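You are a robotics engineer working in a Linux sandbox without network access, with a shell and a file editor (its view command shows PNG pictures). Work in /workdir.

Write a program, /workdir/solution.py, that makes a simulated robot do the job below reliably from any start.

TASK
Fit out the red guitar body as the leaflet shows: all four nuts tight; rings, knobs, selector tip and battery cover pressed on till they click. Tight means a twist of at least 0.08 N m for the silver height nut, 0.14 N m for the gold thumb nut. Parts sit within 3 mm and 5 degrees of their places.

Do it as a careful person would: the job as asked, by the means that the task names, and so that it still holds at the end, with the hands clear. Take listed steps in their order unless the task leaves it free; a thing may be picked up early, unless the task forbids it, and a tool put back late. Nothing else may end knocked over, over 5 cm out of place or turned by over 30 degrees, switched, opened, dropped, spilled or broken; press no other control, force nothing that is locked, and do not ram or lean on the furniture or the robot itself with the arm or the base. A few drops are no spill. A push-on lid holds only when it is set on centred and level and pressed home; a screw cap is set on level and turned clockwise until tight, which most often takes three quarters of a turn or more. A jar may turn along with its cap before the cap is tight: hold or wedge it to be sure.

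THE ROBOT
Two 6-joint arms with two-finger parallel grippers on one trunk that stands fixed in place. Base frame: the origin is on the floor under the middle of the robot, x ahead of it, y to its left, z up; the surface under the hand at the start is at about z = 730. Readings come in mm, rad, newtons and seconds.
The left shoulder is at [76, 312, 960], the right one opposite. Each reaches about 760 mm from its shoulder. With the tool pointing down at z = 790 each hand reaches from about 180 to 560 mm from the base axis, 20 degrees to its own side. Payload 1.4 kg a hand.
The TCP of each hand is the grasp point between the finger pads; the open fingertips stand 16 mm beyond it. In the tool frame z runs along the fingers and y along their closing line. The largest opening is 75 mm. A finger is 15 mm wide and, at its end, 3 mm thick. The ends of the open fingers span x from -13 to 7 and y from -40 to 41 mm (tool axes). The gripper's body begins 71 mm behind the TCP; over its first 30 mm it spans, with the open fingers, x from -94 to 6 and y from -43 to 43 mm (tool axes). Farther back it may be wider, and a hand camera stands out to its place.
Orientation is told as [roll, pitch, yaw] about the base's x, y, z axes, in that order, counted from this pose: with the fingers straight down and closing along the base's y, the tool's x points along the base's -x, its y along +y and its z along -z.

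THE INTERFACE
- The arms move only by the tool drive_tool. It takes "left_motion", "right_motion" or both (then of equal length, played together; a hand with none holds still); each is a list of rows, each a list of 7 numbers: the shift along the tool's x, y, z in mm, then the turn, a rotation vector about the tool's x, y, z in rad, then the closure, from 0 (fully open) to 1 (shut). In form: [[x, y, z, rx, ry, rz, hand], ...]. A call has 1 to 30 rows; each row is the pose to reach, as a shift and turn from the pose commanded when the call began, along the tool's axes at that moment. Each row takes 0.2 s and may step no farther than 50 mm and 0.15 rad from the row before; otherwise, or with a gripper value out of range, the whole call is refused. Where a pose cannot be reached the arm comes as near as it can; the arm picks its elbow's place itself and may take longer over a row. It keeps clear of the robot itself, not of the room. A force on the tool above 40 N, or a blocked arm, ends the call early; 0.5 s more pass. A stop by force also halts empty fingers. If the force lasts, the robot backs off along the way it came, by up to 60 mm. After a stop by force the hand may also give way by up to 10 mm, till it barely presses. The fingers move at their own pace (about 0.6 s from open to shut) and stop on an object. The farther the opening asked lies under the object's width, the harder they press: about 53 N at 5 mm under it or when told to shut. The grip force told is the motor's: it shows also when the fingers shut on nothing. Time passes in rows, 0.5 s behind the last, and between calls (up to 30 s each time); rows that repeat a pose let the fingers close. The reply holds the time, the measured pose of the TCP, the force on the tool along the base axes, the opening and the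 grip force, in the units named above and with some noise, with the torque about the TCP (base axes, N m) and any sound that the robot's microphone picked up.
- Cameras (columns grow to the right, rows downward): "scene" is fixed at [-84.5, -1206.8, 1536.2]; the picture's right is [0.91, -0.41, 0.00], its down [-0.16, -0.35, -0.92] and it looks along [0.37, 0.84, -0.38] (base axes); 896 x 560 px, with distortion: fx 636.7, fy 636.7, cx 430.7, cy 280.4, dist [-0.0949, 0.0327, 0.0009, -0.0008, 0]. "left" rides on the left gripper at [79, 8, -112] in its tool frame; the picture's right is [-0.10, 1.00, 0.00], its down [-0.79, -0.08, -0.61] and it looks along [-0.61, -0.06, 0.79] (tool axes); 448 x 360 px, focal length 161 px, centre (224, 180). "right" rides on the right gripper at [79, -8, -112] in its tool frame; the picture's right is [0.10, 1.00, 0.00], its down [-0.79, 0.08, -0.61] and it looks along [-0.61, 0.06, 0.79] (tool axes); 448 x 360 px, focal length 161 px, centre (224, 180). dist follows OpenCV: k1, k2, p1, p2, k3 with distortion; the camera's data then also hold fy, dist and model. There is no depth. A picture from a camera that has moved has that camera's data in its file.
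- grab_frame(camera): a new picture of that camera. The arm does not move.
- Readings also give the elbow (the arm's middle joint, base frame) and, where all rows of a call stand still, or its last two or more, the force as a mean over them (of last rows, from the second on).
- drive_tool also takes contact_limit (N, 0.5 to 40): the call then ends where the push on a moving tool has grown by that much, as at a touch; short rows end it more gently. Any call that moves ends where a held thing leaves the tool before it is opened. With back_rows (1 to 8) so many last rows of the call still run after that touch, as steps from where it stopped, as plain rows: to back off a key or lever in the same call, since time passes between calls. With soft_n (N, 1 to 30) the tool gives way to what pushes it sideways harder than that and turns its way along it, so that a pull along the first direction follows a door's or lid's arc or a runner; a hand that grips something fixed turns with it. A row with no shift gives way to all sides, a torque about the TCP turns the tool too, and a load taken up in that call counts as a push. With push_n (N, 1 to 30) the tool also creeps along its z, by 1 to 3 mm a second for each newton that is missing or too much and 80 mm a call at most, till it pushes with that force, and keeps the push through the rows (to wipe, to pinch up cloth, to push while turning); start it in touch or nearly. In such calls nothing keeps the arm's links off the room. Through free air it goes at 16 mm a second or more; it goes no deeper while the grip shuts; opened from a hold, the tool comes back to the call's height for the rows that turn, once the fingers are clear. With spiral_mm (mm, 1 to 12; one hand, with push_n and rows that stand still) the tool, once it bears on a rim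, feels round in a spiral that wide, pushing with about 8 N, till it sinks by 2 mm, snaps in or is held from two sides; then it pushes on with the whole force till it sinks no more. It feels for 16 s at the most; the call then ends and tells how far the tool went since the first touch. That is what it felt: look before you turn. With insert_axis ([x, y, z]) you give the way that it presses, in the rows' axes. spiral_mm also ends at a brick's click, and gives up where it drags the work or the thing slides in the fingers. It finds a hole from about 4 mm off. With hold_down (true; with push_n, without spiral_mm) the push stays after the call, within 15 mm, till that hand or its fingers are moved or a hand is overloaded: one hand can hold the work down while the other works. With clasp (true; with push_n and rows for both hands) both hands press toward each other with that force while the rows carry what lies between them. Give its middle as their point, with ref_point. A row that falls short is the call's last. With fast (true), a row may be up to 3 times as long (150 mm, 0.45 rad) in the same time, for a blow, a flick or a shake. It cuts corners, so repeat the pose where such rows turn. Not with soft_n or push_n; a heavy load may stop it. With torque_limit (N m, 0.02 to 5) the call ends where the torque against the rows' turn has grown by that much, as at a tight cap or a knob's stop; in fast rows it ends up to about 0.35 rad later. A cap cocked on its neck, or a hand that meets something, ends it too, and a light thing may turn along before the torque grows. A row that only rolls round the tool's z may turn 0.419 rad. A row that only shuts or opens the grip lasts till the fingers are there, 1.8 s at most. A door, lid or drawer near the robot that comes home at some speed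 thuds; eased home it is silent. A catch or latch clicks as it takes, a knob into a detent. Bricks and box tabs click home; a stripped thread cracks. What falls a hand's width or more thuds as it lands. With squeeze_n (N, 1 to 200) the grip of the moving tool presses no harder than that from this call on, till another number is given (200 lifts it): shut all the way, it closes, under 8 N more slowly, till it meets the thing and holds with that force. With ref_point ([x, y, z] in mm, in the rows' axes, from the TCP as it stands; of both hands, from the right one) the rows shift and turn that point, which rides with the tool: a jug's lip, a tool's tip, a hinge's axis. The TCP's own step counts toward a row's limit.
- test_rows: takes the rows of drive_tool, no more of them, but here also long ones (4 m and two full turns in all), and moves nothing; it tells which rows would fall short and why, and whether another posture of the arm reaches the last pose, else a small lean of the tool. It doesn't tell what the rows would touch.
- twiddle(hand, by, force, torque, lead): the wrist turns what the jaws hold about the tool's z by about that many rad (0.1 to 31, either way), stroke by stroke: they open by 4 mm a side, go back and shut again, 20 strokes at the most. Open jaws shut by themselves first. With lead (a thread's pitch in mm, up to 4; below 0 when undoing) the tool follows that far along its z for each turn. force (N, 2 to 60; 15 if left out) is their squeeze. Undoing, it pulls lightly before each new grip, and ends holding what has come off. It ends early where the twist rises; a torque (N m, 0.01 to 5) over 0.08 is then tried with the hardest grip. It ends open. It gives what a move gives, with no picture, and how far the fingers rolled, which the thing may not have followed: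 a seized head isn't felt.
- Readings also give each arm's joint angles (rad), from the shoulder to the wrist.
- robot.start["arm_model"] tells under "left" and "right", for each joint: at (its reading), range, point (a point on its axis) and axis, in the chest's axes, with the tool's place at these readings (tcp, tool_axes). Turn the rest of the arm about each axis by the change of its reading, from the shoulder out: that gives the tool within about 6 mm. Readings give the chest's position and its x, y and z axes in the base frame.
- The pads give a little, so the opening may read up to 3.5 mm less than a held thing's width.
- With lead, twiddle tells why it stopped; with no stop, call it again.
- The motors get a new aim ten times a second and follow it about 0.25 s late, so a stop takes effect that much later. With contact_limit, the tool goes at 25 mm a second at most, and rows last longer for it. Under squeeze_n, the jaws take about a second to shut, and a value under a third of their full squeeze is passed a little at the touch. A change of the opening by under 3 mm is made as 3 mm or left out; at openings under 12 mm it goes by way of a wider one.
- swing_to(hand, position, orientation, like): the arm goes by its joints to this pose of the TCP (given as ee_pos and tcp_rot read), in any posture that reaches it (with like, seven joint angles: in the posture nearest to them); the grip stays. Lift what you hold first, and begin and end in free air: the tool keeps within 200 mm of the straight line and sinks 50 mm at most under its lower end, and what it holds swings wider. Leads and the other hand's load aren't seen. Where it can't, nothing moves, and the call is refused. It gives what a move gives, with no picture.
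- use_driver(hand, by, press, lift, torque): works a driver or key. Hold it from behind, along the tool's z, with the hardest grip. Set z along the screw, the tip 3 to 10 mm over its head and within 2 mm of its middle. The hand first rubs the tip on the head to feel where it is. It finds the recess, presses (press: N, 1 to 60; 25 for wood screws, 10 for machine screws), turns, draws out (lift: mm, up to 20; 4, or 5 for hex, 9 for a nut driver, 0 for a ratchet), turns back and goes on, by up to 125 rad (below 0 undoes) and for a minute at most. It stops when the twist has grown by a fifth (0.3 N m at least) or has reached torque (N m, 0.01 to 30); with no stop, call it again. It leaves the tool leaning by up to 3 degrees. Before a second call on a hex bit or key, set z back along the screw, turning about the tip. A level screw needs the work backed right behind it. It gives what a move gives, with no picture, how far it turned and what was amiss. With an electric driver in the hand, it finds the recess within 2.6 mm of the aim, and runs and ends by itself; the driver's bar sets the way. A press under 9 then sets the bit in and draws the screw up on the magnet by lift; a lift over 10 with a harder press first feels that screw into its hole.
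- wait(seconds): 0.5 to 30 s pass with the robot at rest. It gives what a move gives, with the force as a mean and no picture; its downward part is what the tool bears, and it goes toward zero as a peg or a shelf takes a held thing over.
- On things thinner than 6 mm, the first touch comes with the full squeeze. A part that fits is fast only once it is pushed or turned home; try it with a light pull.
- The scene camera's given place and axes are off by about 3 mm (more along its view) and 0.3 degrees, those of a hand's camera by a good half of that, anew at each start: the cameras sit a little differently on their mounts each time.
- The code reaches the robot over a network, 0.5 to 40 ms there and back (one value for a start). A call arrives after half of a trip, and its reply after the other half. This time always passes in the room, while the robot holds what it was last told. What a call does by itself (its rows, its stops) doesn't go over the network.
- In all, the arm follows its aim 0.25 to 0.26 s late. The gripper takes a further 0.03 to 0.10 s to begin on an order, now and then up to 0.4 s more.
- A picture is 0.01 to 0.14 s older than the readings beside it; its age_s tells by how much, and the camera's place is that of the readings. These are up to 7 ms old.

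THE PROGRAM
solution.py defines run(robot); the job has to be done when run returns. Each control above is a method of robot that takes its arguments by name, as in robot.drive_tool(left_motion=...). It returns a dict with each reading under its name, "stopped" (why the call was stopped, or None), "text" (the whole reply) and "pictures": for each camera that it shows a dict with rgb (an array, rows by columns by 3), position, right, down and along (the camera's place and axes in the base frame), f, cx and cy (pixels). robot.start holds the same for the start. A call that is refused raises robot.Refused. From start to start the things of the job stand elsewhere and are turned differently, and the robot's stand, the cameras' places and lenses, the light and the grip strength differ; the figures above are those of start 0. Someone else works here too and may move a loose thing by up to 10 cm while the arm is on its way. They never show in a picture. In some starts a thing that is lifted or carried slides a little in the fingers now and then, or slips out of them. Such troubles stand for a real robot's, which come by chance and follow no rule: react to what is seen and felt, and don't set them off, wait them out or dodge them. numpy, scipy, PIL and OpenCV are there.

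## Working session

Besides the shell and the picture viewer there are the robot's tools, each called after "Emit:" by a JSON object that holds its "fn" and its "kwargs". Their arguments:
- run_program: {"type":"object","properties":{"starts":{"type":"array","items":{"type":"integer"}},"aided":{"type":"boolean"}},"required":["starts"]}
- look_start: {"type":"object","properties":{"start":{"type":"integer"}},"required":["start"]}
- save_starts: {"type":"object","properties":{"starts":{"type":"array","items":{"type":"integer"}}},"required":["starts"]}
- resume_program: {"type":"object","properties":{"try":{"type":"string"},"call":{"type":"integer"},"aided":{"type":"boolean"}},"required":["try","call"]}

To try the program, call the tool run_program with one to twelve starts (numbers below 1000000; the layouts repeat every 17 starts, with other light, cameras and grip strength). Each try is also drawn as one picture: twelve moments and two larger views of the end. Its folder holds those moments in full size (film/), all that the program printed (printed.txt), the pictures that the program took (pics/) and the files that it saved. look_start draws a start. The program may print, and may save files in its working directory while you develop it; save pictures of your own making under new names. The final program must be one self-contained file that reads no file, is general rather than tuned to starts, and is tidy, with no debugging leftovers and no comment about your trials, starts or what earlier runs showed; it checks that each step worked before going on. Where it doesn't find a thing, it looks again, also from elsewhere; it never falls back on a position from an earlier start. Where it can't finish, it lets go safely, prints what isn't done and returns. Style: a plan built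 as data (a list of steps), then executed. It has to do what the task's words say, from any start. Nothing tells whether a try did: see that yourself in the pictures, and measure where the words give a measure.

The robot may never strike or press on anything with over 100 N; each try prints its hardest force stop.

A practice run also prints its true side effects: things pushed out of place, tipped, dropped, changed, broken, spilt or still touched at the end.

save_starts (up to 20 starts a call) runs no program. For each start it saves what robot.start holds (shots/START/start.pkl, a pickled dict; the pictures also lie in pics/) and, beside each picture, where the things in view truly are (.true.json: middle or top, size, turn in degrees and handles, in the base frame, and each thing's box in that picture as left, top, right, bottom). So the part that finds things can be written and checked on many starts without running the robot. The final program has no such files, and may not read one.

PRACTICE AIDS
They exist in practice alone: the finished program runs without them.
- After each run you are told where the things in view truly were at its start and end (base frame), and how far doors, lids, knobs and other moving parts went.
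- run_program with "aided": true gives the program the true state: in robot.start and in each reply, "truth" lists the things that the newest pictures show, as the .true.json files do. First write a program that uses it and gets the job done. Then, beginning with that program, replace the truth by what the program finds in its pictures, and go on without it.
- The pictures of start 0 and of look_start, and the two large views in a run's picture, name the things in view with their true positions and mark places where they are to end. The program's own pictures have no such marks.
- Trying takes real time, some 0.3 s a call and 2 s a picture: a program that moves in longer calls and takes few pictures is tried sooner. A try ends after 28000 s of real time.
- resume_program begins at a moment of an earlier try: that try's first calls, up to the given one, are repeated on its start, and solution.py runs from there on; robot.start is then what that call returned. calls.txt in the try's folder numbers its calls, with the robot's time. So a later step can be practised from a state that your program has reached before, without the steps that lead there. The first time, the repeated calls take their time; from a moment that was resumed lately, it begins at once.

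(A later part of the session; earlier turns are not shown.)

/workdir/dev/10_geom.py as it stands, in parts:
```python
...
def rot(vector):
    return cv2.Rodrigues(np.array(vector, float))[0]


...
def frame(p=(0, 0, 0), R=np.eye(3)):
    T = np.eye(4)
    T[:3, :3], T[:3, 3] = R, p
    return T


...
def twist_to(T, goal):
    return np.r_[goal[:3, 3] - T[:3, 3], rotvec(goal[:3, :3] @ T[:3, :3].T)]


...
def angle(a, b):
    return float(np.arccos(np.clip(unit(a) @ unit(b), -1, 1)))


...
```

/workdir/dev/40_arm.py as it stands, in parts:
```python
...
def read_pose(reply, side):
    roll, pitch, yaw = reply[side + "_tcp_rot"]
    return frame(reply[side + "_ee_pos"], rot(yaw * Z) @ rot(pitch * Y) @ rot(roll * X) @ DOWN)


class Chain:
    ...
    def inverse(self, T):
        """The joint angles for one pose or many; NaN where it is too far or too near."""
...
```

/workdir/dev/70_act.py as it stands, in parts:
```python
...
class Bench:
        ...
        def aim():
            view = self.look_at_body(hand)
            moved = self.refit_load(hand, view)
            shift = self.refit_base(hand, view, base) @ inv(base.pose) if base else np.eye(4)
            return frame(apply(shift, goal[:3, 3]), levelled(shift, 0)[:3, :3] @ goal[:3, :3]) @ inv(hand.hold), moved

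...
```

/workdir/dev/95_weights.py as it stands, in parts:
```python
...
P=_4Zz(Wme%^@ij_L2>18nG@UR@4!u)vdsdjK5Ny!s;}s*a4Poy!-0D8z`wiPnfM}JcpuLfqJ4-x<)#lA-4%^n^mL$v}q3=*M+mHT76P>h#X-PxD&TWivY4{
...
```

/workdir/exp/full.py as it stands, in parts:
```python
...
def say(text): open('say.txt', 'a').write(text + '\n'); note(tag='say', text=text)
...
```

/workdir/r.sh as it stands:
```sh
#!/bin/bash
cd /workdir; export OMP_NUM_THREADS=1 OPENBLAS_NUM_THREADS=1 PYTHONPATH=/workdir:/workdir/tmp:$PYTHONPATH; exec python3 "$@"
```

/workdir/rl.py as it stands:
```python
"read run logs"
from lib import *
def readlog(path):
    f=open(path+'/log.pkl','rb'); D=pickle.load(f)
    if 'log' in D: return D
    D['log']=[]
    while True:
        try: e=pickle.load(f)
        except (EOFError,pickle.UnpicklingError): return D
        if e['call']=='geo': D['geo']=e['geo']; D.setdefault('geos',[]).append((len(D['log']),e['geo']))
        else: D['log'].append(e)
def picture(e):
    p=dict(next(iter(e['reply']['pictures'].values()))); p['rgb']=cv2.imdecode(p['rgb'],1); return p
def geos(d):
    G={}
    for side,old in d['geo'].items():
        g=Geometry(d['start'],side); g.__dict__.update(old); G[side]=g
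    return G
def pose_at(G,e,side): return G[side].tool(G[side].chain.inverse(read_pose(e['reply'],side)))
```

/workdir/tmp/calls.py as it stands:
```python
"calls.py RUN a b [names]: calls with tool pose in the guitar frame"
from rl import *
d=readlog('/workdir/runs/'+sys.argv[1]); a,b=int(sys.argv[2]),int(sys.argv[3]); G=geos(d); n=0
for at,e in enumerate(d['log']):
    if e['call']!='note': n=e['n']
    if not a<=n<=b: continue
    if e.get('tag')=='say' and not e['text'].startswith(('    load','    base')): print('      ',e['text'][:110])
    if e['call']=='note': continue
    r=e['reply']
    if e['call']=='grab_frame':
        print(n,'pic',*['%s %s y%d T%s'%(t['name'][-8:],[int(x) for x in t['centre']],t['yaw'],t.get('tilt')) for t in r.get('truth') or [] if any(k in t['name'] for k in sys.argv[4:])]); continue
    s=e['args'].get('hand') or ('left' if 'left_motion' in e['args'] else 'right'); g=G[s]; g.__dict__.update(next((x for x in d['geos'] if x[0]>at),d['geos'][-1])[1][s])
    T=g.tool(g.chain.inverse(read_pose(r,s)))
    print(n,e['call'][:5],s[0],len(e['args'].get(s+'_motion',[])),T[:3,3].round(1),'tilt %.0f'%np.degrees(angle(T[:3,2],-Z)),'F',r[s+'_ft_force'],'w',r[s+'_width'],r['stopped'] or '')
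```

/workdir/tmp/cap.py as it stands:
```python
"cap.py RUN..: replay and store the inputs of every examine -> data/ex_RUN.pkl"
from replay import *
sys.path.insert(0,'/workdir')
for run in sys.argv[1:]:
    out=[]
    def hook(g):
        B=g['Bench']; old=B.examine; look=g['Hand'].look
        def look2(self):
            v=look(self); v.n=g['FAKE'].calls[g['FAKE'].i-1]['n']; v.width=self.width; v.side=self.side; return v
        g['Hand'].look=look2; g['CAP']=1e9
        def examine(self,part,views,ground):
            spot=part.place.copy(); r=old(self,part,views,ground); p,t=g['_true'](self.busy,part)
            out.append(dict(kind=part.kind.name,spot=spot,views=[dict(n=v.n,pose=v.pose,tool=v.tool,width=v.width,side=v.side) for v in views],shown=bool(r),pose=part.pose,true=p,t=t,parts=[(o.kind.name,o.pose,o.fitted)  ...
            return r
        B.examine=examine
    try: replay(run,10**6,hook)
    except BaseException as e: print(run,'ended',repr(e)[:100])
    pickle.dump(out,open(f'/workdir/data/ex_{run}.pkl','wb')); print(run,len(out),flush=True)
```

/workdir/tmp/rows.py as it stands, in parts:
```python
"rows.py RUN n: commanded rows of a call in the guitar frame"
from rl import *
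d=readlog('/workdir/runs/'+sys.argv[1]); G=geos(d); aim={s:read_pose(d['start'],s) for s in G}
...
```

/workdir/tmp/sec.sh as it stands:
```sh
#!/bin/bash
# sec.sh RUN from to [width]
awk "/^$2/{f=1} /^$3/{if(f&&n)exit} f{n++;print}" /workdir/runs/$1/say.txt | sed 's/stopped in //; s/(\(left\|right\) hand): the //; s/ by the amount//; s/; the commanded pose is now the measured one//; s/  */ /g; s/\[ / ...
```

```bash
cd /workdir && cat > tmp/stops.py <<'E'
"stops.py RUN..: every stop / out of reach, with the last remark"
from rl import *
for run in sys.argv[1:]:
    d=readlog('/workdir/runs/'+run); last=step=''; out=[]
    for e in d['log']:
        if e.get('tag')=='say':
            last=e['text'].strip()[:22]
            if not e['text'].startswith(' '): step=e['text'][:9]
        if e['call'] in('drive_tool','swing_to') and (e['reply']['stopped'] or 'out of reach' in e['reply']['text']):
            out.append('  #%d %s|%s|%s'%(e['n'],step,last,' '.join(l for l in e['reply']['text'].split('\n') if not l.startswith(('left_','right_','chest','t:','left joints','right joints','truth')))[:150]))
    print(run,len(out)); print('\n'.join(out[:int(os.environ.get('N',3))]))
E
sed -i 's/^from rl import \*/from rl import *; import os/' tmp/stops.py; ./r.sh tmp/stops.py $(ls runs | grep "^028"); cat tmp/cap.log; grep -n "heard" runs/028_start*/say.txt | cut -d: -f3- | cut -c1-18 | sort | uniq -c
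```

```text
028_start101 0

028_start109 9
  #505 ring t 66|press 18 z 20.8 F [2.2|heard: snap stops so far: 1 stopped in row 8 (left hand): the arm was blocked; the commanded pose is now the measured one
  #667 ring t 10|press 12 z 19.9 F [1.1|stops so far: 2 stopped in row 8 (left hand): the arm was blocked; the commanded pose is now the measured one
  #681 ring t 10|press 12 z 25.4 F [2.2|stops so far: 3 stopped in row 8 (right hand): the arm was blocked (hand on something outside); the commanded pose is now the measured one
028_start111 0

028_start85 6
  #197 ring t 30|press 18 z 22.2 F [-1.|heard: snap stops so far: 1 stopped in row 8 (left hand): the arm was blocked; the commanded pose is now the measured one
  #604 battery c|press 12 z 27.3 F [-2.|stops so far: 2 stopped in row 8 (left hand): the arm was blocked; the commanded pose is now the measured one
  #616 battery c|press 12 z 35.2 F [1.2|stops so far: 3 stopped in row 8 (left hand): the arm was blocked (hand on something outside); the commanded pose is now the measured one
028_start86 2
  #230 ring t 30|press 18 z 19.8 F [-0.|heard: snap stops so far: 1 stopped in row 8 (right hand): the arm was blocked; the commanded pose is now the measured one
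  #689 knob t 15|press 30 z 35.4 F [1.7|stops so far: 2 stopped in row 8 (right hand): the arm was blocked; the commanded pose is now the measured one
028_start87 8
  #244 ring t 42|press 12 z 23.7 F [0.0|stops so far: 1 stopped in row 8 (left hand): the arm was blocked; the commanded pose is now the measured one
  #258 ring t 42|press 12 z 26.4 F [0.8|stops so far: 2 stopped in row 8 (left hand): the arm was blocked (hand on something outside); the commanded pose is now the measured one
  #271 ring t 42|press 12 z 28.5 F [0.8|stops so far: 3 stopped in row 8 (right hand): the arm was blocked (hand on something outside); the commanded pose is now the measured one
028_start88 0

028_start90 0

028_start91 8
  #274 ring t 34|press 18 z 18.8 F [4.4|head pan, tilt: [-0.108, 1.028] stops so far: 1 stopped in row 8 (left hand): the arm was blocked; the commanded pose is now the measured one
  #295 ring t 34|press 24 z 26.4 F [-1.|head pan, tilt: [-0.108, 1.028] stops so far: 2 stopped in row 8 (right hand): the arm was blocked (hand on something outside); the commanded pose is 
  #314 ring t 34|press 30 z 21.5 F [-0.|head pan, tilt: [-0.108, 1.028] stops so far: 3 stopped in row 8 (right hand): the arm was blocked (hand on something outside); the commanded pose is 
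028_start95 5
  #248 ring t 36|press 18 z 21.9 F [0.4|heard: snap stops so far: 1 stopped in row 8 (right hand): the arm was blocked; the commanded pose is now the measured one
  #669 battery c|sink left 0.0 z 23.3 F|stops so far: 2 stopped in row 8 (left hand): the arm was blocked; the commanded pose is now the measured one
  #681 battery c|poke at [-85.8  90.8  |stops so far: 3 stopped in row 8 (right hand): the arm was blocked (hand on something outside); the commanded pose is now the measured one
028_start97 0

028_start99 0

FAILED ring
The guitar is fitted out.
028_start85 46
      1     heard: pop | s
     32     heard: snap
     24     heard: snap | 
```

```bash
cd /workdir && cat > tmp/pr.py <<'E'
from rl import *
out=[]
for run in sys.argv[1:]:
    d=readlog('/workdir/runs/'+run); G=geos(d); aim={s:read_pose(d['start'],s) for s in G}; step=''; t0=0
    for e in d['log']:
        if e.get('tag')=='say' and not e['text'].startswith(' '): step=e['text'][:11]
        if e['call'] not in('drive_tool','swing_to'): continue
        s=e['args'].get('hand') or ('left' if 'left_motion' in e['args'] else 'right'); g=G[s]; r=e['reply']; P=read_pose(r,s); dt=r['t']-t0; t0=r['t']
        if e['call']=='swing_to': aim[s]=P; continue
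        rows=np.array(e['args'][s+'_motion']); aim[s]=aim[s]@frame(rows[-1,:3],rot(rows[-1,3:6]))
        if len(rows)==8 and np.abs(rows[-1]-rows[-3]).max()<1e-9 and np.abs(rows[-3]-rows[-4]).max()>0:
            tw=twist_to(P,aim[s]); dq=g.chain.inverse(aim[s])-g.chain.inverse(P); F=r[s+'_ft_force']
            out.append((np.linalg.norm(tw[:3]),'%s %s %.0fmm %.2frad dq %s tilt %.0f F %s dt %.1f %s %s'%(run[9:],step,np.linalg.norm(tw[:3]),np.linalg.norm(tw[3:]),dq.round(2),np.degrees(angle(P[:3,2],-Z)),np.round(F),dt,'STOP' if r['stopped'] else '','snap' if 'snap' in r['text'] else '')))
        if r['stopped']: aim[s]=P
out.sort()
print(len(out)); print('\n'.join(o[1] for o in out[-75:]))
E
./r.sh tmp/pr.py $(ls runs | grep "^028") | cut -c1-150
```

```text
388
91 battery cov 98mm 0.27rad dq [-0.    0.08  0.06  0.13 -0.04  0.  ] tilt 43 F [ 2.  1. 11.] dt 2.1  
87 battery cov 98mm 0.27rad dq [-0.    0.08  0.05  0.12  0.05  0.  ] tilt 46 F [-6.  0. 10.] dt 2.1  
91 ring t 346  99mm 0.29rad dq [-0.    0.1   0.07  0.12  0.02  0.01] tilt 28 F [-0. -1. 15.] dt 2.1  
95 ring t 527  100mm 0.25rad dq [-0.    0.14  0.06  0.05  0.01 -0.  ] tilt 13 F [ 3.  1. 21.] dt 2.1  snap
101 battery cov 101mm 0.28rad dq [ 0.    0.1   0.07  0.1  -0.03 -0.  ] tilt 26 F [ 2.  1. 16.] dt 2.2  snap
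87 ring t 293  101mm 0.28rad dq [-0.    0.11  0.06  0.11 -0.02 -0.  ] tilt 25 F [-0.  0. 16.] dt 2.1  
97 ring t 325  101mm 0.28rad dq [-0.    0.13  0.08  0.07  0.01 -0.01] tilt 16 F [ 0. -0. 20.] dt 2.1  
85 knob t 1396 102mm 0.27rad dq [-0.    0.13  0.07  0.04 -0.12  0.  ] tilt 3 F [-1.  1. 22.] dt 2.2  snap
90 ring t 721  103mm 0.28rad dq [-0.    0.13  0.07  0.07  0.01 -0.01] tilt 15 F [ 0. -0. 21.] dt 2.1  snap
85 ring t 309  106mm 0.31rad dq [-0.    0.11  0.06  0.14 -0.07  0.  ] tilt 34 F [-2.  0. 16.] dt 2.2  
95 ring t 368  107mm 0.30rad dq [-0.    0.11  0.07  0.13 -0.02  0.  ] tilt 28 F [ 0. -1. 16.] dt 2.1  
90 ring t 332  108mm 0.27rad dq [ 0.    0.15  0.07  0.05 -0.03  0.01] tilt 17 F [-6.  5. 23.] dt 2.2  snap
111 ring t 400  109mm 0.31rad dq [-0.    0.14  0.07  0.1  -0.03  0.  ] tilt 20 F [ 1. -1. 20.] dt 2.1  snap
91 ring t 346  109mm 0.31rad dq [ 0.    0.11  0.07  0.13 -0.03 -0.  ] tilt 29 F [ 4. -4. 15.] dt 2.1  
88 battery cov 109mm 0.31rad dq [-0.    0.12  0.05  0.14 -0.03  0.  ] tilt 28 F [ 2. -1. 16.] dt 2.2  snap
109 battery cov 110mm 0.31rad dq [-0.    0.09  0.05  0.16 -0.03 -0.01] tilt 45 F [-2.  1.  2.] dt 2.6 STOP 
86 ring t 302  111mm 0.32rad dq [-0.    0.11  0.07  0.14 -0.03  0.  ] tilt 30 F [-0.  1. 15.] dt 2.2  
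88 ring t 360  111mm 0.31rad dq [ 0.    0.14  0.07  0.1  -0.02  0.  ] tilt 20 F [ 0. -0. 20.] dt 2.1  snap
91 knob t 2170 112mm 0.34rad dq [0.   0.12 0.08 0.13 0.01 0.01] tilt 21 F [-2. -1. 21.] dt 2.1  snap
109 ring t 661  112mm 0.32rad dq [ 0.    0.11  0.06  0.14 -0.03 -0.  ] tilt 29 F [ 2. -2. 15.] dt 2.2  
87 battery cov 112mm 0.32rad dq [-0.    0.09  0.05  0.18 -0.    0.01] tilt 46 F [ 1. -0.  2.] dt 2.6 STOP 
109 ring t 1083 113mm 0.33rad dq [-0.    0.11  0.07  0.13 -0.11  0.02] tilt 20 F [-2. -1. 16.] dt 2.1  
99 battery cov 116mm 0.32rad dq [-0.    0.11  0.08  0.07  0.19  0.01] tilt 30 F [ 0.  0. 17.] dt 2.1  snap
99 ring t 325  116mm 0.32rad dq [ 0.    0.14  0.08  0.1  -0.05  0.  ] tilt 24 F [-2.  3. 21.] dt 2.1  snap
90 battery cov 116mm 0.32rad dq [ 0.    0.12  0.06  0.14 -0.04  0.01] tilt 30 F [-6.  2. 16.] dt 2.1  snap
109 battery cov 116mm 0.33rad dq [-0.    0.09  0.05  0.18 -0.04 -0.02] tilt 49 F [ 0.  0. -0.] dt 2.6 STOP 
87 ring t 428  117mm 0.34rad dq [0.   0.12 0.07 0.15 0.04 0.01] tilt 34 F [ 0.  0. 17.] dt 2.1  
91 ring t 346  118mm 0.34rad dq [-0.    0.14  0.07  0.11 -0.12  0.01] tilt 9 F [-2. -1. 20.] dt 2.1  
95 battery cov 118mm 0.33rad dq [-0.    0.09  0.05  0.17 -0.05 -0.  ] tilt 52 F [-5.  4.  2.] dt 2.6 STOP 
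109 battery cov 118mm 0.34rad dq [0.   0.09 0.05 0.2  0.   0.  ] tilt 50 F [1. 0. 2.] dt 2.6 STOP 
86 knob t 1558 118mm 0.33rad dq [ 0.    0.13  0.08  0.09  0.13 -0.01] tilt 8 F [ 3.  2. 21.] dt 2.2  
85 knob t 1463 119mm 0.31rad dq [ 0.    0.14  0.08  0.05 -0.16  0.  ] tilt 10 F [-2. -3. 21.] dt 2.2  
97 ring t 484  121mm 0.35rad dq [-0.    0.14  0.07  0.13 -0.02 -0.01] tilt 23 F [ 3. -4. 21.] dt 2.1  snap
91 ring t 346  121mm 0.33rad dq [-0.    0.14  0.1   0.1  -0.03  0.02] tilt 18 F [-2. -2. 23.] dt 2.1  
95 battery cov 121mm 0.34rad dq [ 0.    0.09  0.05  0.2   0.   -0.  ] tilt 49 F [0. 0. 0.] dt 2.6 STOP 
95 battery cov 121mm 0.34rad dq [0.   0.09 0.05 0.19 0.01 0.  ] tilt 49 F [-1.  1.  1.] dt 2.7 STOP 
97 ring t 325  123mm 0.35rad dq [-0.    0.16  0.09  0.1   0.02 -0.01] tilt 16 F [ 2. -3. 26.] dt 2.1  snap
86 ring t 497  125mm 0.37rad dq [-0.    0.13  0.08  0.16 -0.01  0.  ] tilt 24 F [ 2.  1. 19.] dt 2.2  snap
109 ring t 1083 126mm 0.36rad dq [ 0.    0.12  0.06  0.17  0.12 -0.02] tilt 20 F [-1.  1. -2.] dt 2.6 STOP 
95 battery cov 126mm 0.35rad dq [ 0.    0.09  0.04  0.21  0.01 -0.  ] tilt 50 F [-2.  1.  1.] dt 2.6 STOP 
109 knob t 2077 127mm 0.36rad dq [0.   0.15 0.08 0.14 0.   0.  ] tilt 22 F [-2. -1. 20.] dt 2.1  snap
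87 ring t 428  127mm 0.36rad dq [-0.    0.13  0.07  0.16 -0.06 -0.  ] tilt 35 F [ 1. -0.  2.] dt 2.6 STOP 
85 battery cov 128mm 0.36rad dq [-0.    0.12  0.08  0.16 -0.05  0.  ] tilt 34 F [ 2. -2.  2.] dt 2.7 STOP 
91 ring t 346  129mm 0.39rad dq [-0.    0.13  0.08  0.17  0.02  0.01] tilt 27 F [-2. -1. 21.] dt 2.2  
87 ring t 293  132mm 0.37rad dq [-0.    0.15  0.08  0.15 -0.03  0.  ] tilt 25 F [-3.  2. 21.] dt 2.1  snap
87 ring t 428  132mm 0.38rad dq [0.   0.12 0.08 0.18 0.04 0.01] tilt 36 F [1. 1. 3.] dt 2.6 STOP 
109 ring t 1083 135mm 0.40rad dq [-0.    0.12  0.07  0.21  0.05  0.01] tilt 39 F [-0.  0.  1.] dt 2.7 STOP 
85 battery cov 135mm 0.39rad dq [-0.    0.12  0.07  0.2  -0.01  0.  ] tilt 36 F [1. 1. 2.] dt 2.7 STOP 
85 battery cov 136mm 0.39rad dq [-0.    0.12  0.07  0.2  -0.    0.  ] tilt 36 F [1. 1. 2.] dt 2.6 STOP 
87 battery cov 137mm 0.38rad dq [ 0.    0.13  0.08  0.17 -0.02  0.  ] tilt 34 F [ 6. -2.  2.] dt 2.6 STOP 
91 ring t 346  139mm 0.40rad dq [-0.    0.15  0.11  0.11 -0.15  0.02] tilt 7 F [-1. -1. 25.] dt 2.1  
85 battery cov 140mm 0.40rad dq [ 0.    0.12  0.08  0.2   0.   -0.  ] tilt 36 F [ 1. -1.  3.] dt 2.7 STOP 
87 ring t 428  141mm 0.41rad dq [-0.    0.12  0.07  0.21  0.04 -0.02] tilt 36 F [0. 0. 2.] dt 2.7 STOP 
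87 battery cov 144mm 0.40rad dq [-0.    0.13  0.08  0.2  -0.01  0.01] tilt 36 F [3. 0. 1.] dt 2.6 STOP 
91 ring t 346  146mm 0.42rad dq [ 0.    0.19  0.08  0.15 -0.03  0.03] tilt 17 F [ 4.  2. 26.] dt 2.1  
85 ring t 309  146mm 0.44rad dq [ 0.    0.15  0.08  0.2  -0.09  0.  ] tilt 34 F [ 1. -0.  2.] dt 2.7 STOP snap
95 ring t 368  148mm 0.43rad dq [-0.    0.15  0.08  0.19 -0.03 -0.  ] tilt 29 F [-0.  0.  2.] dt 2.6 STOP snap
91 battery cov 150mm 0.43rad dq [ 0.    0.12  0.08  0.23  0.01 -0.  ] tilt 41 F [-2.  1.  3.] dt 2.6 STOP 
109 ring t 1083 150mm 0.43rad dq [ 0.    0.13  0.08  0.21 -0.08 -0.  ] tilt 45 F [ 2. -0.  1.] dt 2.6 STOP 
91 ring t 346  151mm 0.44rad dq [-0.    0.16  0.08  0.2  -0.04 -0.01] tilt 30 F [-1.  0.  3.] dt 2.7 STOP 
91 battery cov 153mm 0.44rad dq [ 0.    0.14  0.05  0.24 -0.07  0.  ] tilt 45 F [0. 0. 2.] dt 2.6 STOP 
109 battery cov 153mm 0.44rad dq [ 0.    0.14  0.06  0.24 -0.    0.01] tilt 40 F [1. 0. 2.] dt 2.6 STOP 
91 battery cov 154mm 0.44rad dq [ 0.    0.13  0.08  0.24  0.01 -0.01] tilt 41 F [-2. -0.  3.] dt 2.7 STOP 
86 knob t 1558 154mm 0.44rad dq [ 0.    0.18  0.1   0.12  0.17 -0.01] tilt 9 F [ 2.  2. 25.] dt 2.2  
91 battery cov 154mm 0.44rad dq [ 0.    0.13  0.07  0.23  0.02 -0.01] tilt 41 F [-2.  1.  2.] dt 2.7 STOP 
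86 ring t 302  155mm 0.45rad dq [-0.    0.16  0.08  0.2  -0.05 -0.  ] tilt 31 F [-1. -2.  2.] dt 2.6 STOP snap
109 ring t 661  155mm 0.45rad dq [-0.    0.16  0.09  0.2  -0.05 -0.  ] tilt 30 F [-0. -1.  3.] dt 2.6 STOP snap
85 knob t 1463 155mm 0.42rad dq [ 0.    0.19  0.09  0.08 -0.21  0.  ] tilt 10 F [-0.  0.  2.] dt 2.7 STOP 
87 battery cov 155mm 0.44rad dq [-0.    0.13  0.07  0.23  0.08 -0.  ] tilt 47 F [ 4. -1.  1.] dt 2.6 STOP 
109 ring t 1083 157mm 0.47rad dq [-0.    0.15  0.09  0.2  -0.17  0.02] tilt 21 F [-0.  0.  4.] dt 2.7 STOP 
87 ring t 428  164mm 0.48rad dq [0.   0.16 0.1  0.22 0.07 0.01] tilt 35 F [1. 1. 2.] dt 2.7 STOP 
91 ring t 346  169mm 0.52rad dq [0.   0.18 0.11 0.22 0.03 0.02] tilt 28 F [-2. -1.  6.] dt 2.6 STOP 
91 ring t 346  181mm 0.53rad dq [ 0.    0.22  0.11  0.17 -0.19  0.02] tilt 9 F [-2. -1.  4.] dt 2.0 STOP 
91 ring t 346  186mm 0.53rad dq [-0.    0.22  0.14  0.16 -0.04  0.03] tilt 18 F [1. 2. 5.] dt 2.0 STOP 
86 knob t 1558 188mm 0.54rad dq [ 0.    0.25  0.08  0.17  0.2  -0.01] tilt 9 F [-10.  -6.  -0.] dt 2.0 STOP 
```

```bash
cd /workdir && tmp/sec.sh 028_start86 "^battery cover t" "^selector tip t" 150 | grep -v "plan \|width\|load 0\|base 0\|seen" | head -40;  tmp/sec.sh 028_start90 "^battery cover t" "^selector tip t" 150 | grep -v "plan \|width\|load 0\|base 0\|seen" | head -30; tmp/sec.sh 028_start91 "^ring t" "^battery t" 150 | grep -v "plan \|width\|base 0\|seen" | head -60
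```

```text
battery cover t 940 call 417 real 756 cpu 87
 right tilt 53 final True opening 51 miss [1. 1.3 0.1]
 fitting at tilt 52 lift 0.0
 dab 0 aim [-4.5 0. ] top 4.0 landed [-3.8 2.7 0.8] now [-4.1 3.4 0.4]
 dab 1 aim [0. 0.] top 0.4 landed [-0.7 0.6 0.4] now [-1.8 2. 0. ]
 dab 2 aim [0.2 -0.5] top 0.4 landed [-1.1 -0.5 -0.1] now [-3.8 -0.2 -0.5]
 dab 3 aim [0.5 -0.2] top 0.4 landed [-3. 0.8 -0.2] now [-3.8 0.2 0.2]
 wider 0.29 0.38 [-4.4 4.5 -3. ]
 dab 4 aim [0.5 -0.2] top 0.4 landed [-1.6 0.8 0.9] now [-6.1 4.2 0.5]
 dab 5 aim [0.5 -0.2] top 0.5 landed [0.8 -0. 0.8] now [-1.3 0.9 0.6]
 dab 6 aim [0.2 -1. ] top 0.6 landed [-0.9 -0.9 0.4] now [-2.1 0.4 -0.2]
 dab 7 aim [0.5 1. ] top 0.6 landed [-2.9 5. 8.3] now [-5. 5.2 0.4]
 dab 8 aim [0.5 1. ] top 0.6 landed [0.1 0.3 0.5] now [-0.2 2. -0.1]
 dab 9 aim [0.8 -1.2] top 0.6 landed [-2.4 2.1 3.1] now [-3.2 1.6 0.8]
 dab 10 aim [0.8 -1.2] top 0.8 landed [-0.9 0.2 0.2] now [-1.5 0.9 -0. ]
 dab 11 aim [0.8 -1.2] top 0.8 landed [-1.5 -0.2 2.2] now [-4.2 2.5 0.1]
 dab 12 aim [0.8 -1.2] top 0.8 landed [-0.4 -0.2 0.2] now [-2.2 2. -0.6]
 heard: snap | stops so far: 1
 dab 13 aim [0.8 -1.5] top 0.8 landed [-3. 3.4 3.9] now [-5. 4.9 4.8]
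 heard: pop | stops so far: 1
 dab 14 aim [0.8 -1.5] top 2.8 landed [-0.8 -1.6 0.5] now [-1.8 -1.7 0.2]
 sink left 0.0 z 20.4 F [-9.9, -6.5, 3.5] w 30.8
battery cover t 1069 call 498 real 889 cpu 101
 right tilt 7 final False opening 29 miss [-0.6 1.6 0.9]
 put at [162. -120. -36.] tilt 7 slant 0 lift 0.0 miss [-0.4 1.9 1.1]
 left tilt 38 final True opening 51 miss [-0.4 0.5 -0.8]
 fitting at tilt 38 lift 0.0
 dab 0 aim [-4.5 0. ] top 4.0 landed [-4.5 0.1 6. ] now [-4.1 0.4 6.2]
 dab 1 aim [0. 0.] top 6.2 landed [-0.9 -0.2 6. ] now [-1.5 1.1 6.4]
 dab 2 aim [0.5 0.2] top 6.4 landed [0.9 -0.5 3.8] now [0.6 0.5 3.8]
 sink left 2.9 z 26.6 F [3.6, -2.3, 1.7] w 30.6
 sink left 3.6 z 27.3 F [-2.8, 1.3, 4.1] w 30.6
 sink left 4.1 z 27.8 F [-8.1, 2.8, 4.6] w 30.6
 sink left 4.3 z 28.0 F [-5.6, 2.0, 8.5] w 30.6
 dab 3 aim [0.5 0.2] top 6.4 landed [0.3 -0.1 4.3] now [0.1 0.8 4.2]
 dab 4 aim [0.2 1. ] top 6.4 landed [0.9 0.7 4.1] now [1. 0.7 4.4]
 dab 5 aim [0.2 -1.2] top 6.4 landed [-0.3 -1.4 5.8] now [1.2 -0.5 4.4]
 dab 6 aim [-0.5 1.2] top 6.4 landed [-0.5 0.5 4.5] now [-0. 0.2 4.6]
 dab 7 aim [-0.2 1.8] top 6.4 landed [0.7 2.4 6.7] now [1.1 3.1 6.8]
 dab 8 aim [1. -1.] top 6.8 landed [-0.1 -0.9 4.7] now [-0.5 0.3 3.2]
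 sink left 2.1 z 25.8 F [-0.4, 0.0, 0.8] w 30.6
 sink left 2.9 z 26.6 F [-6.1, 2.0, 5.1] w 30.6
 sink left 3.3 z 27.0 F [-10.2, 5.6, 5.9] w 30.6
 sink left 3.5 z 27.2 F [-5.7, 1.4, 9.4] w 30.6
 dab 9 aim [1. -1.] top 6.8 landed [0.7 -0.8 3.4] now [0.5 0.1 3.5]
 sink left 2.6 z 26.3 F [4.2, -2.3, -0.5] w 30.6
 sink left 3.3 z 27.0 F [-1.9, 1.5, 4.3] w 30.6
 sink left 3.6 z 27.3 F [-7.2, 3.4, 6.8] w 30.6
 sink left 3.9 z 27.6 F [-10.1, 4.9, 8.4] w 30.6
 dab 10 aim [1. -1.] top 6.8 landed [0.5 -0.8 4. ] now [-0. 0.3 3.7]
 sink left 2.8 z 26.4 F [2.6, -1.9, 0.3] w 30.6
 sink left 3.4 z 27.1 F [-2.9, 1.0, 4.0] w 30.6
ring t 346 call 176 real 270 cpu 39
 left tilt 31 final False opening 24 miss [-0.6 1.4 1.2]
 load 0.66 value 0.34 gain -0.01 moved 2.2 err [-0.3 0.5 0.6] trueT 10
 put at [156. -126. -36.] tilt 38 slant -0 lift 0.0 miss [1.8 -0.1 4.6]
 TROUBLE no way was found to take the ring | 
 left tilt 30 final True opening 70 miss [0.8 1. 0.8]
 load 0.56 value 0.09 gain -0.01 moved 1.7 err [-0.2 0.2 0.2] trueT 1
 fitting at tilt 30 lift 0.3
 load 0.55 value 0.62 gain -0.00 moved 1.4 err [-0.4 -0.6 0.8] trueT 1
 load 0.62 value 0.55 gain -0.00 moved 0.3 err [-0.4 0.2 0.4] trueT 1
 dab 0 aim [0. 0.] top 11.6 landed [-0.3 0.6 11.9] now [-0.7 -1.9 4.4]
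 sink left 2.6 z 20.7 F [1.8, -1.5, 0.3] w 50.8
 sink left 1.5 z 19.6 F [0.2, -0.3, 3.5] w 50.8
 sink left 1.3 z 19.4 F [-5.0, 3.9, 5.1] w 50.8
 press 12 z 18.8 F [-5.2, 2.9, 9.7] w 50.8
 press 18 z 18.8 F [4.4, -4.3, 15.3] w 50.8
 inspect 0.77 n 237 like 1.20 off [-0.2 -1.3 3.3 0.2 0.4 -2.3] true [-28.6 -0.1 5. ] yaw -92.0 T 0
 inspect 0.72 n 495 like 1.32 off [-0.1 -0.4 2.5 0.6 -0.4 -2.2] true [-28.6 -0.1 5. ] yaw -92.0 T 0
 poke at [-6.7 -2.7 10.7] right tilt 29
 press 12 z 28.6 F [-1.1, -0.5, 9.1] w 0.0
 press 18 z 28.2 F [-0.2, -1.0, 15.2] w 0.0
 press 24 z 26.4 F [-1.7, -1.1, 20.8] w 0.0
 felt -0.3
 inspect 0.85 n 201 like 1.26 off [0.1 -0.2 2.1 -0.1 0.3 -1.1] true [-28.6 -0.1 5. ] yaw -91.0 T 0
 poke at [-6.3 -0.3 10. ] right tilt 10
 press 12 z 26.4 F [1.7, 0.1, 9.6] w 0.0
 press 18 z 26.5 F [-0.4, -1.0, 16.5] w 0.0
 press 24 z 25.8 F [-2.5, -0.9, 20.3] w 0.0
 press 30 z 21.5 F [-0.7, -0.8, 25.3] w 0.0
 felt -0.0
 inspect 0.83 n 155 like 0.50 off [0.4 -0.4 2.1 0.2 1.7 -0.2] true [-28.6 -0.1 5. ] yaw -90.0 T 0
 poke at [-50.8 2. 10.8] right tilt 19
 press 12 z 26.8 F [3.3, 2.3, 11.3] w 0.0
 press 18 z 26.5 F [-3.3, -2.4, 15.1] w 0.0
 press 24 z 26.1 F [-2.4, -1.9, 22.7] w 0.0
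 press 30 z 23.4 F [3.8, 2.3, 26.3] w 0.0
 felt -0.9
 inspect 0.88 n 273 like 1.16 off [0.2 0.4 1.8 -0.5 0.8 -1. ] true [-28.6 -0.1 5. ] yaw -91.0 T 0
ring t 693 call 338 real 482 cpu 62
 right tilt 8 final True opening 70 miss [-0.8 -0.2 0. ]
 load 0.58 value 0.12 gain 0.00 moved 0.7 err [-0.1 -0.5 0.7] trueT 0
 fitting at tilt 8 lift 0.0
 load 0.69 value 0.77 gain -0.00 moved 0.4 err [-0.8 0.5 0.9] trueT 1
 load 0.68 value 0.96 gain 0.00 moved 0.4 err [-0.1 0.2 0.8] trueT 0
 dab 0 aim [0. 0.] top 11.6 landed [0.6 -0.8 6.2] now [0.5 0.4 3. ]
 sink left 2.9 z 20.4 F [4.4, 1.2, 2.9] w 51.0
 sink left 3.0 z 20.5 F [7.3, 2.6, 6.6] w 51.0
 sink left 2.7 z 20.2 F [5.4, 2.9, 9.1] w 51.0
 sink left 2.7 z 20.2 F [-8.6, -3.8, 8.0] w 51.0
 press 12 z 20.4 F [-9.0, -3.9, 9.6] w 51.0
 press 18 z 20.2 F [1.2, 1.0, 15.1] w 51.0
 heard: snap | stops so far: 4
 press 24 z 19.0 F [-5.8, -2.8, 20.0] w 51.0
```

```bash
cd /workdir && tmp/sec.sh 028_start87 "^control plate t" "^battery cover t" 150 | grep -v "plan \|width\|base 0\|seen\|load 0" | head -48; for r in 101 91 95; do echo == $r; tmp/sec.sh 028_start$r "^control plate t" "^battery cover t" 150 | grep -v "plan \|width\|base 0\|seen\|load 0" | tail -17; done; grep -n "def plate_shape" -A12 dev/20_shapes.py; grep -n "PLATE_AT" dev/20_shapes.py
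```

```text
control plate t 807 call 389 real 645 cpu 74
 right tilt 54 final False opening 48 miss [-0.4 -0.5 -1.2]
 put at [-204. -132. -36.] tilt 58 slant 0 lift 0.0 miss [-0.5 1.1 4.2]
 left tilt 0 final True opening 48 miss [-0.3 1. 0.3]
 fitting at tilt 2 lift 3.2
 dab 0 aim [0. 0.] top 14.5 landed [-1.1 0.3 14.8] now [-0.5 0.1 14.7]
 dab 1 aim [0.5 0. ] top 14.7 landed [-0.1 0.2 15. ] now [0. 0. 14.9]
 dab 2 aim [1. -0.2] top 14.9 landed [0.9 0.4 15.2] now [1.3 0.3 15.1]
 dab 3 aim [0.2 -1. ] top 15.1 landed [0. -0.6 15.9] now [0.1 -0.7 15.8]
 dab 4 aim [1.8 -0.5] top 15.8 landed [1.8 -0.6 15.8] now [1.7 -0.6 15.7]
 dab 5 aim [-1.8 -0.5] top 15.8 landed [-1.9 -0.9 16.3] now [-2.1 -0.8 16.3]
 dab 6 aim [0. 1.5] top 16.3 landed [0.4 0.7 14.3] now [0.3 1.8 7.2]
 sink left -0.3 z 16.9 F [0.2, -0.6, -0.7] w 29.4
 inspect 0.73 n 86 like 1.31 off [-0.3 1.6 -2.4 -0.9 6.2 -0.2] true [-95.7 -83.1 2. ] yaw -91.0 T 0
 inspect 0.61 n 260 like 1.27 off [-1.1 2.1 2.6 -3.2 1.3 -0.7] true [-95.7 -83.1 2. ] yaw -91.0 T 0
 inspect 0.59 n 432 like 1.28 off [-2. 1.7 2.4 -4.4 -0.4 -0.6] true [-95.7 -83.1 2. ] yaw -91.0 T 0
 poke at [-95.9 -79.1 5.6] left tilt 0
 felt -1.3
 inspect 0.71 n 90 like 1.28 off [0.1 1.5 -1.3 2.5 4.9 -0.2] true [-95.7 -83.1 2. ] yaw -91.0 T 0
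 inspect 0.65 n 273 like 1.27 off [-1. 2.1 2.4 -3.8 1.4 -0.7] true [-95.7 -83.1 2. ] yaw -91.0 T 0
 inspect 0.63 n 434 like 1.32 off [-1.2 1.9 2. -3.6 0.5 -0.7] true [-95.7 -83.1 2. ] yaw -91.0 T 0
 poke at [-86.5 -95.1 6.1] left tilt 0
 felt -2.1
 inspect 0.73 n 111 like 1.35 off [-1.9 0.2 -0.3 1.8 -4.7 -0.1] true [-95.7 -83.1 2. ] yaw -91.0 T 0
 inspect 0.61 n 272 like 1.27 off [-1.9 1.3 5.1 -4. 0.6 -1. ] true [-95.7 -83.1 2. ] yaw -91.0 T 0
 inspect 0.63 n 439 like 1.34 off [-2.3 1.2 4.7 -5. 0.2 -1.1] true [-95.7 -83.1 2. ] yaw -91.0 T 0
 poke at [-117.8 -96. 9.4] left tilt 0
 felt -5.1
 inspect 0.74 n 121 like 1.31 off [0.6 1.9 1. -3.5 3.7 -0.5] true [-95.7 -83.1 2. ] yaw -91.0 T 0
 inspect 0.67 n 270 like 1.31 off [-0.3 2. 2.5 -3.8 1.7 -0.8] true [-95.7 -83.1 2. ] yaw -91.0 T 0
 inspect 0.64 n 429 like 1.33 off [-1.2 1.8 2.5 -3.4 0.4 -0.8] true [-95.7 -83.1 2. ] yaw -91.0 T 0
 TROUBLE the control plate did not come to sit in its place | 
 left tilt 0 final True opening 48 miss [-0.2 1.1 1.2]
 fitting at tilt 4 lift 0.0
 dab 0 aim [0. 0.] top 14.5 landed [-0.3 1.6 10.8] now [-0.3 1.7 2.9]
 sink left 1.7 z 20.1 F [2.6, -0.4, 0.2] w 29.1
 sink left 1.8 z 20.1 F [-5.0, 1.9, 3.7] w 29.1
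 sink left -0.3 z 18.0 F [-5.6, -0.5, 5.0] w 29.1
 inspect 0.70 n 89 like 1.30 off [0.2 1.9 -1.5 -0.1 6.7 -0.7] true [-95.7 -83.1 2. ] yaw -92.0 T 0
 inspect 0.63 n 258 like 1.27 off [-0.8 2.2 2.4 -3.2 1.8 -1.1] true [-95.7 -83.1 2. ] yaw -92.0 T 0
 inspect 0.64 n 419 like 1.31 off [-1.3 2. 2. -3.2 0.6 -1.3] true [-95.7 -83.1 2. ] yaw -92.0 T 0
 poke at [-95.2 -78.8 5.2] left tilt 19
 felt -0.9
 inspect 0.67 n 160 like 1.27 off [-3. 0.7 3.7 -1.9 0.6 -2. ] true [-95.7 -83.1 2. ] yaw -92.0 T 0
 inspect 0.63 n 305 like 1.28 off [-1.8 3. 0.6 -0.3 0.7 -1.7] true [-95.7 -83.1 2. ] yaw -92.0 T 0
 inspect 0.62 n 472 like 1.33 off [-2.7 1.6 3.4 -4.2 1. -1.3] true [-95.7 -83.1 2. ] yaw -92.0 T 0
 poke at [-88.1 -95.5 7.6] left tilt 10
 felt -2.9
== 101
 inspect 0.74 n 111 like 1.35 off [-0.1 0.8 -1.5 -1.8 5.1 -0.4] true [-94.7 -82.1 2. ] yaw 90.0 T 0
 inspect 0.67 n 224 like 1.27 off [1.2 0.6 0.6 -1.6 3.9 0.1] true [-94.7 -82.1 2. ] yaw 90.0 T 0
 inspect 0.64 n 374 like 1.27 off [1.1 0.7 1.3 -3.1 3.5 0.2] true [-94.7 -82.1 2. ] yaw 90.0 T 0
 poke at [-114. -97. 6.7] left tilt 0
 felt -1.3
 inspect 0.70 n 124 like 1.39 off [-0.5 0.5 0.9 -2.3 -4. 0.2] true [-94.7 -82.1 2. ] yaw 90.0 T 0
 inspect 0.64 n 282 like 1.39 off [-0.5 1.1 3.5 -0.6 -1. -0.5] true [-94.7 -82.1 2. ] yaw 90.0 T 0
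 inspect 0.55 n 402 like 1.29 off [-0.5 0.5 3.4 -2.7 -2.1 -0.1] true [-94.7 -82.1 2. ] yaw 90.0 T 0
 poke at [-71.7 -94.1 8. ] right tilt 0
 felt -4.0
 inspect 0.80 n 84 like 1.04 off [-1.7 0.7 -2.3 -0.5 4.1 -0.5] true [-94.7 -82.1 2. ] yaw 90.0 T 0
 inspect 0.67 n 222 like 1.12 off [0.5 0.8 -0.5 -0.9 4.1 -0. ] true [-94.7 -82.1 2. ] yaw 90.0 T 0
 inspect 0.66 n 366 like 1.19 off [0.3 0.9 0.1 -2.5 3.2 0.2] true [-94.7 -82.1 2. ] yaw 90.0 T 0
 poke at [-119.1 -91.9 5.2] left tilt 0
 felt 2.2
 inspect 0.75 n 106 like 1.37 off [-0.4 0.4 -0.4 -1.1 -5.8 0.8] true [-94.7 -82.1 2. ] yaw 90.0 T 0
 inspect 0.67 n 257 like 1.37 off [-0.5 0.5 0.7 0.7 -3.6 0.1] true [-94.7 -82.1 2. ] yaw 90.0 T 0
== 91
 dab 0 aim [0. 0.] top 14.5 landed [0.8 -0.4 9.2] now [2.2 -0.5 6.7]
 sink left 1.9 z 18.5 F [-3.6, 3.8, -0.5] w 29.4
 sink left 1.7 z 18.4 F [-2.8, 0.4, 4.1] w 29.4
 sink left 1.6 z 18.3 F [-1.2, 0.8, 6.6] w 29.4
 sink left 1.6 z 18.2 F [0.7, -1.3, 8.6] w 29.4
 inspect 0.61 n 102 like 1.35 off [0.5 -0.2 -0.6 -3.1 -3.7 -0.3] true [-94.7 -83.1 2. ] yaw 89.0 T 0
 inspect 0.54 n 274 like 1.32 off [-0.9 0.5 7.8 -1.1 1.1 -0.7] true [-94.7 -83.1 2. ] yaw 89.0 T 0
 inspect 0.51 n 431 like 1.31 off [-1.5 -0.3 6.5 -5.6 -2.2 -0.2] true [-94.7 -83.1 2. ] yaw 89.0 T 0
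 poke at [-86.8 -97.1 11.5] left tilt 0
 felt -5.3
 inspect 0.72 n 136 like 1.26 off [0.3 -1.1 5.7 4.1 2.4 -0.4] true [-94.7 -83.1 2. ] yaw 89.0 T 0
 inspect 0.56 n 284 like 1.31 off [-0.2 0.3 4.3 -0.8 2.9 0.6] true [-94.7 -83.1 2. ] yaw 89.0 T 0
 inspect 0.54 n 422 like 1.30 off [-1. -0.7 5.7 -2.3 0.5 0.2] true [-94.7 -83.1 2. ] yaw 89.0 T 0
 poke at [-72. -95.2 9.2] left tilt 0
 felt -4.5
 inspect 0.68 n 125 like 1.32 off [1.7 -0.7 4.2 2.6 2.5 -0.1] true [-94.7 -83.1 2. ] yaw 89.0 T 0
 inspect 0.59 n 279 like 1.32 off [0.1 0.2 2.7 2.8 1.2 -0.2] true [-94.7 -83.1 2. ] yaw 89.0 T 0
== 95
control plate t 793 call 373 real 690 cpu 79
 right tilt 29 final False opening 48 miss [0.8 0.4 1.2]
 put at [228. -120. -36.] tilt 14 slant 0 lift 0.0 miss [-0. -0.7 0. ]
 right tilt 15 final True opening 48 miss [0.1 1. 1.2]
 fitting at tilt 14 lift 2.5
 dab 0 aim [0. 0.] top 14.5 landed [-0.1 -0.6 8. ] now [-0.1 -0.6 8. ]
 sink left 2.6 z 20.2 F [1.9, 1.1, 0.9] w 29.1
 sink left 2.5 z 20.1 F [-4.7, -3.8, 3.8] w 29.1
 sink left 2.5 z 20.1 F [-0.5, -0.2, 6.1] w 29.1
 sink left 2.6 z 20.1 F [-6.2, -4.7, 7.0] w 29.1
 inspect 0.76 n 109 like 1.32 off [0.5 0.4 -0.2 2. 4.6 -1.1] true [-93.7 -84.1 2. ] yaw -91.0 T 0
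 inspect 0.66 n 157 like 1.27 off [-0.4 -0.2 -2.4 0.5 5.9 -1.2] true [-93.7 -84.1 2. ] yaw -91.0 T 0
 inspect 0.65 n 232 like 1.32 off [-1.9 0.1 -3.6 2.2 5.7 -0.5] true [-93.7 -84.1 2. ] yaw -91.0 T 0
 poke at [-119.4 -70.4 2.6] left tilt 10
 felt 1.3
 inspect 0.76 n 76 like 1.21 off [-0.1 -0.3 -0.3 -0.2 -2.5 -0.3] true [-93.7 -84.1 2. ] yaw -91.0 T 0
23:def plate_shape():
24-    shape = Shape().prism(rectangle(92, 30, corner=9), -2, 1.3)
25-    for x in (-SHAFT_X, SHAFT_X):
26-        shape.lathe((8.5, -16.5), (10, -15), (10, -2), x=x, weight=0.5).lathe((5.3, 1.3), (5.3, 3), x=x, weight=0)
27-        shape.lathe((2.7, 1.3), (2.7, 13.6), (1, 16.5), x=x, weight=1.5)
28-    return shape.rounded(-0.1)
29-
30-
31-def selector_shape():
32-    shape = Shape(2).lathe((8.6, -21), (8.6, -5), weight=0.6).lathe((16, -5), (16, -3.7))
33-    return shape.lathe((7.5, -3.7), (7.5, 4.5)).lathe((1.8, 4.5), (1.8, 18.5), (0.7, 20.5), weight=1.5)
34-
35-
106:PLATE_AT, BATTERY_AT, SELECTOR_AT = (-94.0, -83.1), (-88.5, 88.0), (65.7, -78.2)
120:            "plate": pocket(rectangle(79.2, 21.7, *PLATE_AT), 17),
```

```bash
cd /workdir && cat > tmp/insp.py <<'E'
import re,glob,collections
out=collections.defaultdict(list)
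for f in sorted(glob.glob('/workdir/runs/02[3-9]_*/say.txt')+glob.glob('/workdir/runs/03*/say.txt')):
    fresh=False
    for l in open(f):
        if not l.startswith(' '): step=l.split(' t ')[0]
        if 'fitting at' in l: fresh=True
        if 'inspect' in l and fresh:
            fresh=False; m=re.search(r'true \[(.*)\] yaw (\S+) T (\S+)',l)
            if m: out[step].append('%s/%s'%(m[1].split()[2].rstrip('.'),m[3]))
for k,v in out.items(): print(k,dict(collections.Counter(v)))
E
python3 tmp/insp.py; cat tmp/cap.log; tail -c 200 tmp/label.log; top -bn1 | head -12 | tail -6
```

```text
height nut {'11/0': 9}
tailpiece {'9/0': 3}
bridge {'15/0': 3}
thumb nut {'28/0': 5}
silver pickup {'-1/0': 14}
black pickup {'-1/0': 15}
ring {'4/0': 5, '5/0': 3}
battery {'-14/0': 14}
control plate {'2/0': 17}
battery cover {'5/0': 1, '6/0': 5}
knob {'15/0': 6, '16/0': 1, '14/90': 1}
selector {'5/0': 13}
selector tip {'23/0': 2}
FAILED ring
The guitar is fitted out.
028_start85 46
rt95 116 low 1; 028_start99 66 low 49; 028_start101 109 low 0; 028_start111 99 low 0; 023_start64 174 low 5; 023_start71 182 low 5; 023_start75 298 low 82; 025_start92 39 low 0; 025_start94 39 low 0;   PID USER      PR  NI    VIRT    RES    SHR S  %CPU  %MEM     TIME+ COMMAND
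 9828 agent     20   0  620692 322264  53648 R 100.0   7.9   4:50.15 python3.13
    1 root      10 -10   67172  14908  10072 S   0.0   0.4   2:16.13 process_a+
    2 root      20   0       0      0      0 S   0.0   0.0   0:00.01 kthreadd
    3 root      20   0       0      0      0 S   0.0   0.0   0:00.00 pool_work+
    4 root       0 -20       0      0      0 I   0.0   0.0   0:00.00 kworker/R+
```

```bash
cd /workdir && (LR=1.8e-3 nohup python3 net.py data/net4.pkl 60000 data/net3.pkl 028_start101 > tmp/net4.log 2>&1 &)
tmp/sec.sh 028_start86 "^knob t" "^xxx" 150 | grep -v "plan \|width\|base 0\|load 0" | sed -n '9,75p'
```

```text
 heard: snap | stops so far: 1
 press 18 z 25.2 F [4.4, 3.2, 15.8] w 18.9
knob t 1558 call 652 real 1232 cpu 114
 seen [1.52] [0.81] [70.7 -166.4 -27.5] T0 err [-1.7 -0.3 0.5] trueT 0
 seen [1.39, 1.39] [0.81, 0.8] [71.5 -165.7 -27.5] T0 err [-0.8 0.4 0.5] trueT 0
 right tilt 15 final True opening 39 miss [-0.8 -0.7 -0.4]
 fitting at tilt 14 lift 0.0
 dab 0 aim [0. 0.] top 12.0 landed [-0.1 -0.8 8.7] now [-1. -0.9 8.3]
 dab 1 aim [0.2 0.5] top 12.0 landed [-0.6 0.5 0.3] now [-0.6 0.5 0.3]
 sink left 0.0 z 30.1 F [-4.9, -2.8, 0.5] w 18.9
 press 12 z 28.3 F [6.0, 3.9, 11.2] w 18.9
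 press 18 z 27.6 F [-6.2, -3.7, 11.9] w 18.9
 press 24 z 35.6 F [2.8, 1.5, 20.8] w 18.9
 press 30 z 35.4 F [1.7, 1.8, 24.8] w 18.9
 inspect 0.31 n 80 like -0.41 off [1. 0.5 4.3 -2.9 3.6 -0. ] true [-92.7 -85.1 14. ] yaw 42.0 T 90
 inspect 0.39 n 181 like -0.33 off [2.4 -0.7 6.2 -7.3 -5.5 -0.1] true [-92.7 -85.1 14. ] yaw 42.0 T 90
 inspect 0.30 n 267 like -0.44 off [-1.3 2.4 -1.4 5.7 -3.3 -0. ] true [-92.7 -85.1 14. ] yaw 42.0 T 90
 TROUBLE the knob did not come to sit in its place | 
 seen [-0.61] [0.43] [271.8 175.8 -37.4] T90 err [336.4 259.9 -52.4] trueT 0
 seen [-0.58] [0.24] [274.3 156.6 -37.4] T90 err [339. 240.7 -52.4] trueT 0
 seen [-0.58] [0.24] [275.5 155.7 -37.4] T90 err [340.1 239.8 -52.4] trueT 0
 seen [-0.63] [0.47] [276.3 176. -37.4] T90 err [340.9 260.1 -52.4] trueT 0
 searching for the knob
 searching for the knob
 searching for the knob
 seen [-0.72] [0.35] [271.3 175.7 -37.4] T90 err [336. 259.8 -52.4] trueT 0
 seen [-0.41] [0.41] [275.8 158.6 -39.5] T0 err [340.5 242.7 -54.5] trueT 0
 seen [-0.48] [0.57] [276.9 164.1 -36.4] T138 err [341.5 248.2 -51.4] trueT 0
 seen [-0.59] [0.47] [268.2 160.8 -37.4] T90 err [332.8 244.9 -52.4] trueT 0
 searching for the knob
 seen [-0.29] [0.43] [276.6 159.3 -37.4] T90 err [341.2 243.4 -52.4] trueT 0
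 TROUBLE no way was found to take the knob | 
 seen [-0.65] [0.48] [276.2 217. -37.4] T90 err [340.9 301.1 -52.4] trueT 0
 seen [-0.42] [0.42] [274.5 158.8 -39.5] T0 err [339.2 242.9 -54.5] trueT 0
 seen [-0.23] [0.37] [277.4 155.8 -37.4] T90 err [342.1 239.9 -52.4] trueT 0
 seen [-0.52] [0.49] [275. 175.6 -37.4] T90 err [339.6 259.7 -52.4] trueT 0
 searching for the knob
 seen [-0.77] [0.4] [270.3 155.7 -37.4] T90 err [335. 239.8 -52.4] trueT 0
 TROUBLE no way was found to take the knob | 
 seen [-0.58] [0.5] [275.9 175.6 -37.4] T90 err [340.6 259.7 -52.4] trueT 0
 seen [-0.77] [0.42] [271.8 175.9 -37.4] T90 err [336.4 260. -52.4] trueT 0
 seen [-0.58] [0.23] [276.1 155.6 -37.4] T90 err [340.8 239.7 -52.4] trueT 0
 searching for the knob
 seen [-0.5] [0.47] [275.7 175.8 -37.4] T90 err [340.4 259.9 -52.4] trueT 0
 seen [-0.78] [0.43] [272.1 175.5 -37.4] T90 err [336.7 259.6 -52.4] trueT 0
 seen [-0.49] [0.55] [275.7 161.1 -37.4] T90 err [340.4 245.2 -52.4] trueT 0
 seen [-0.33] [0.47] [275. 163.8 -36.1] T47 err [339.7 247.9 -51.1] trueT 0
 searching for the knob
 seen [-0.79] [0.36] [273.8 176.5 -37.4] T90 err [338.4 260.6 -52.4] trueT 0
 seen [-0.39] [0.52] [276.8 159.7 -37.4] T90 err [341.5 243.8 -52.4] trueT 0
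 TROUBLE no way was found to take the knob | 
 seen [-0.6] [0.42] [273.1 161.8 -37.4] T90 err [337.7 245.9 -52.4] trueT 0
 seen [-0.8] [0.44] [273.6 155.9 -37.4] T90 err [338.2 240. -52.4] trueT 0
 searching for the knob
 searching for the knob
 searching for the knob
 seen [-0.54] [0.24] [276.8 155.6 -37.4] T90 err [341.4 239.7 -52.4] trueT 0
 seen [-0.8] [0.42] [274.9 175.8 -37.4] T90 err [339.5 259.9 -52.4] trueT 0
 seen [-0.52] [0.54] [275.7 160.9 -37.4] T90 err [340.3 245. -52.4] trueT 0
 seen [-0.7] [0.41] [275.2 175.8 -37.4] T90 err [339.8 259.9 -52.4] trueT 0
 searching for the knob
 searching for the knob
 seen [-0.46] [0.23] [276.2 155.8 -37.4] T90 err [340.9 239.9 -52.4] trueT 0
 TROUBLE no way was found to take the knob | 
 FAILED at step 7 of the leaflet, no way was found to take the knob
end t 2641 call 1366 real 1680 cpu 185
```

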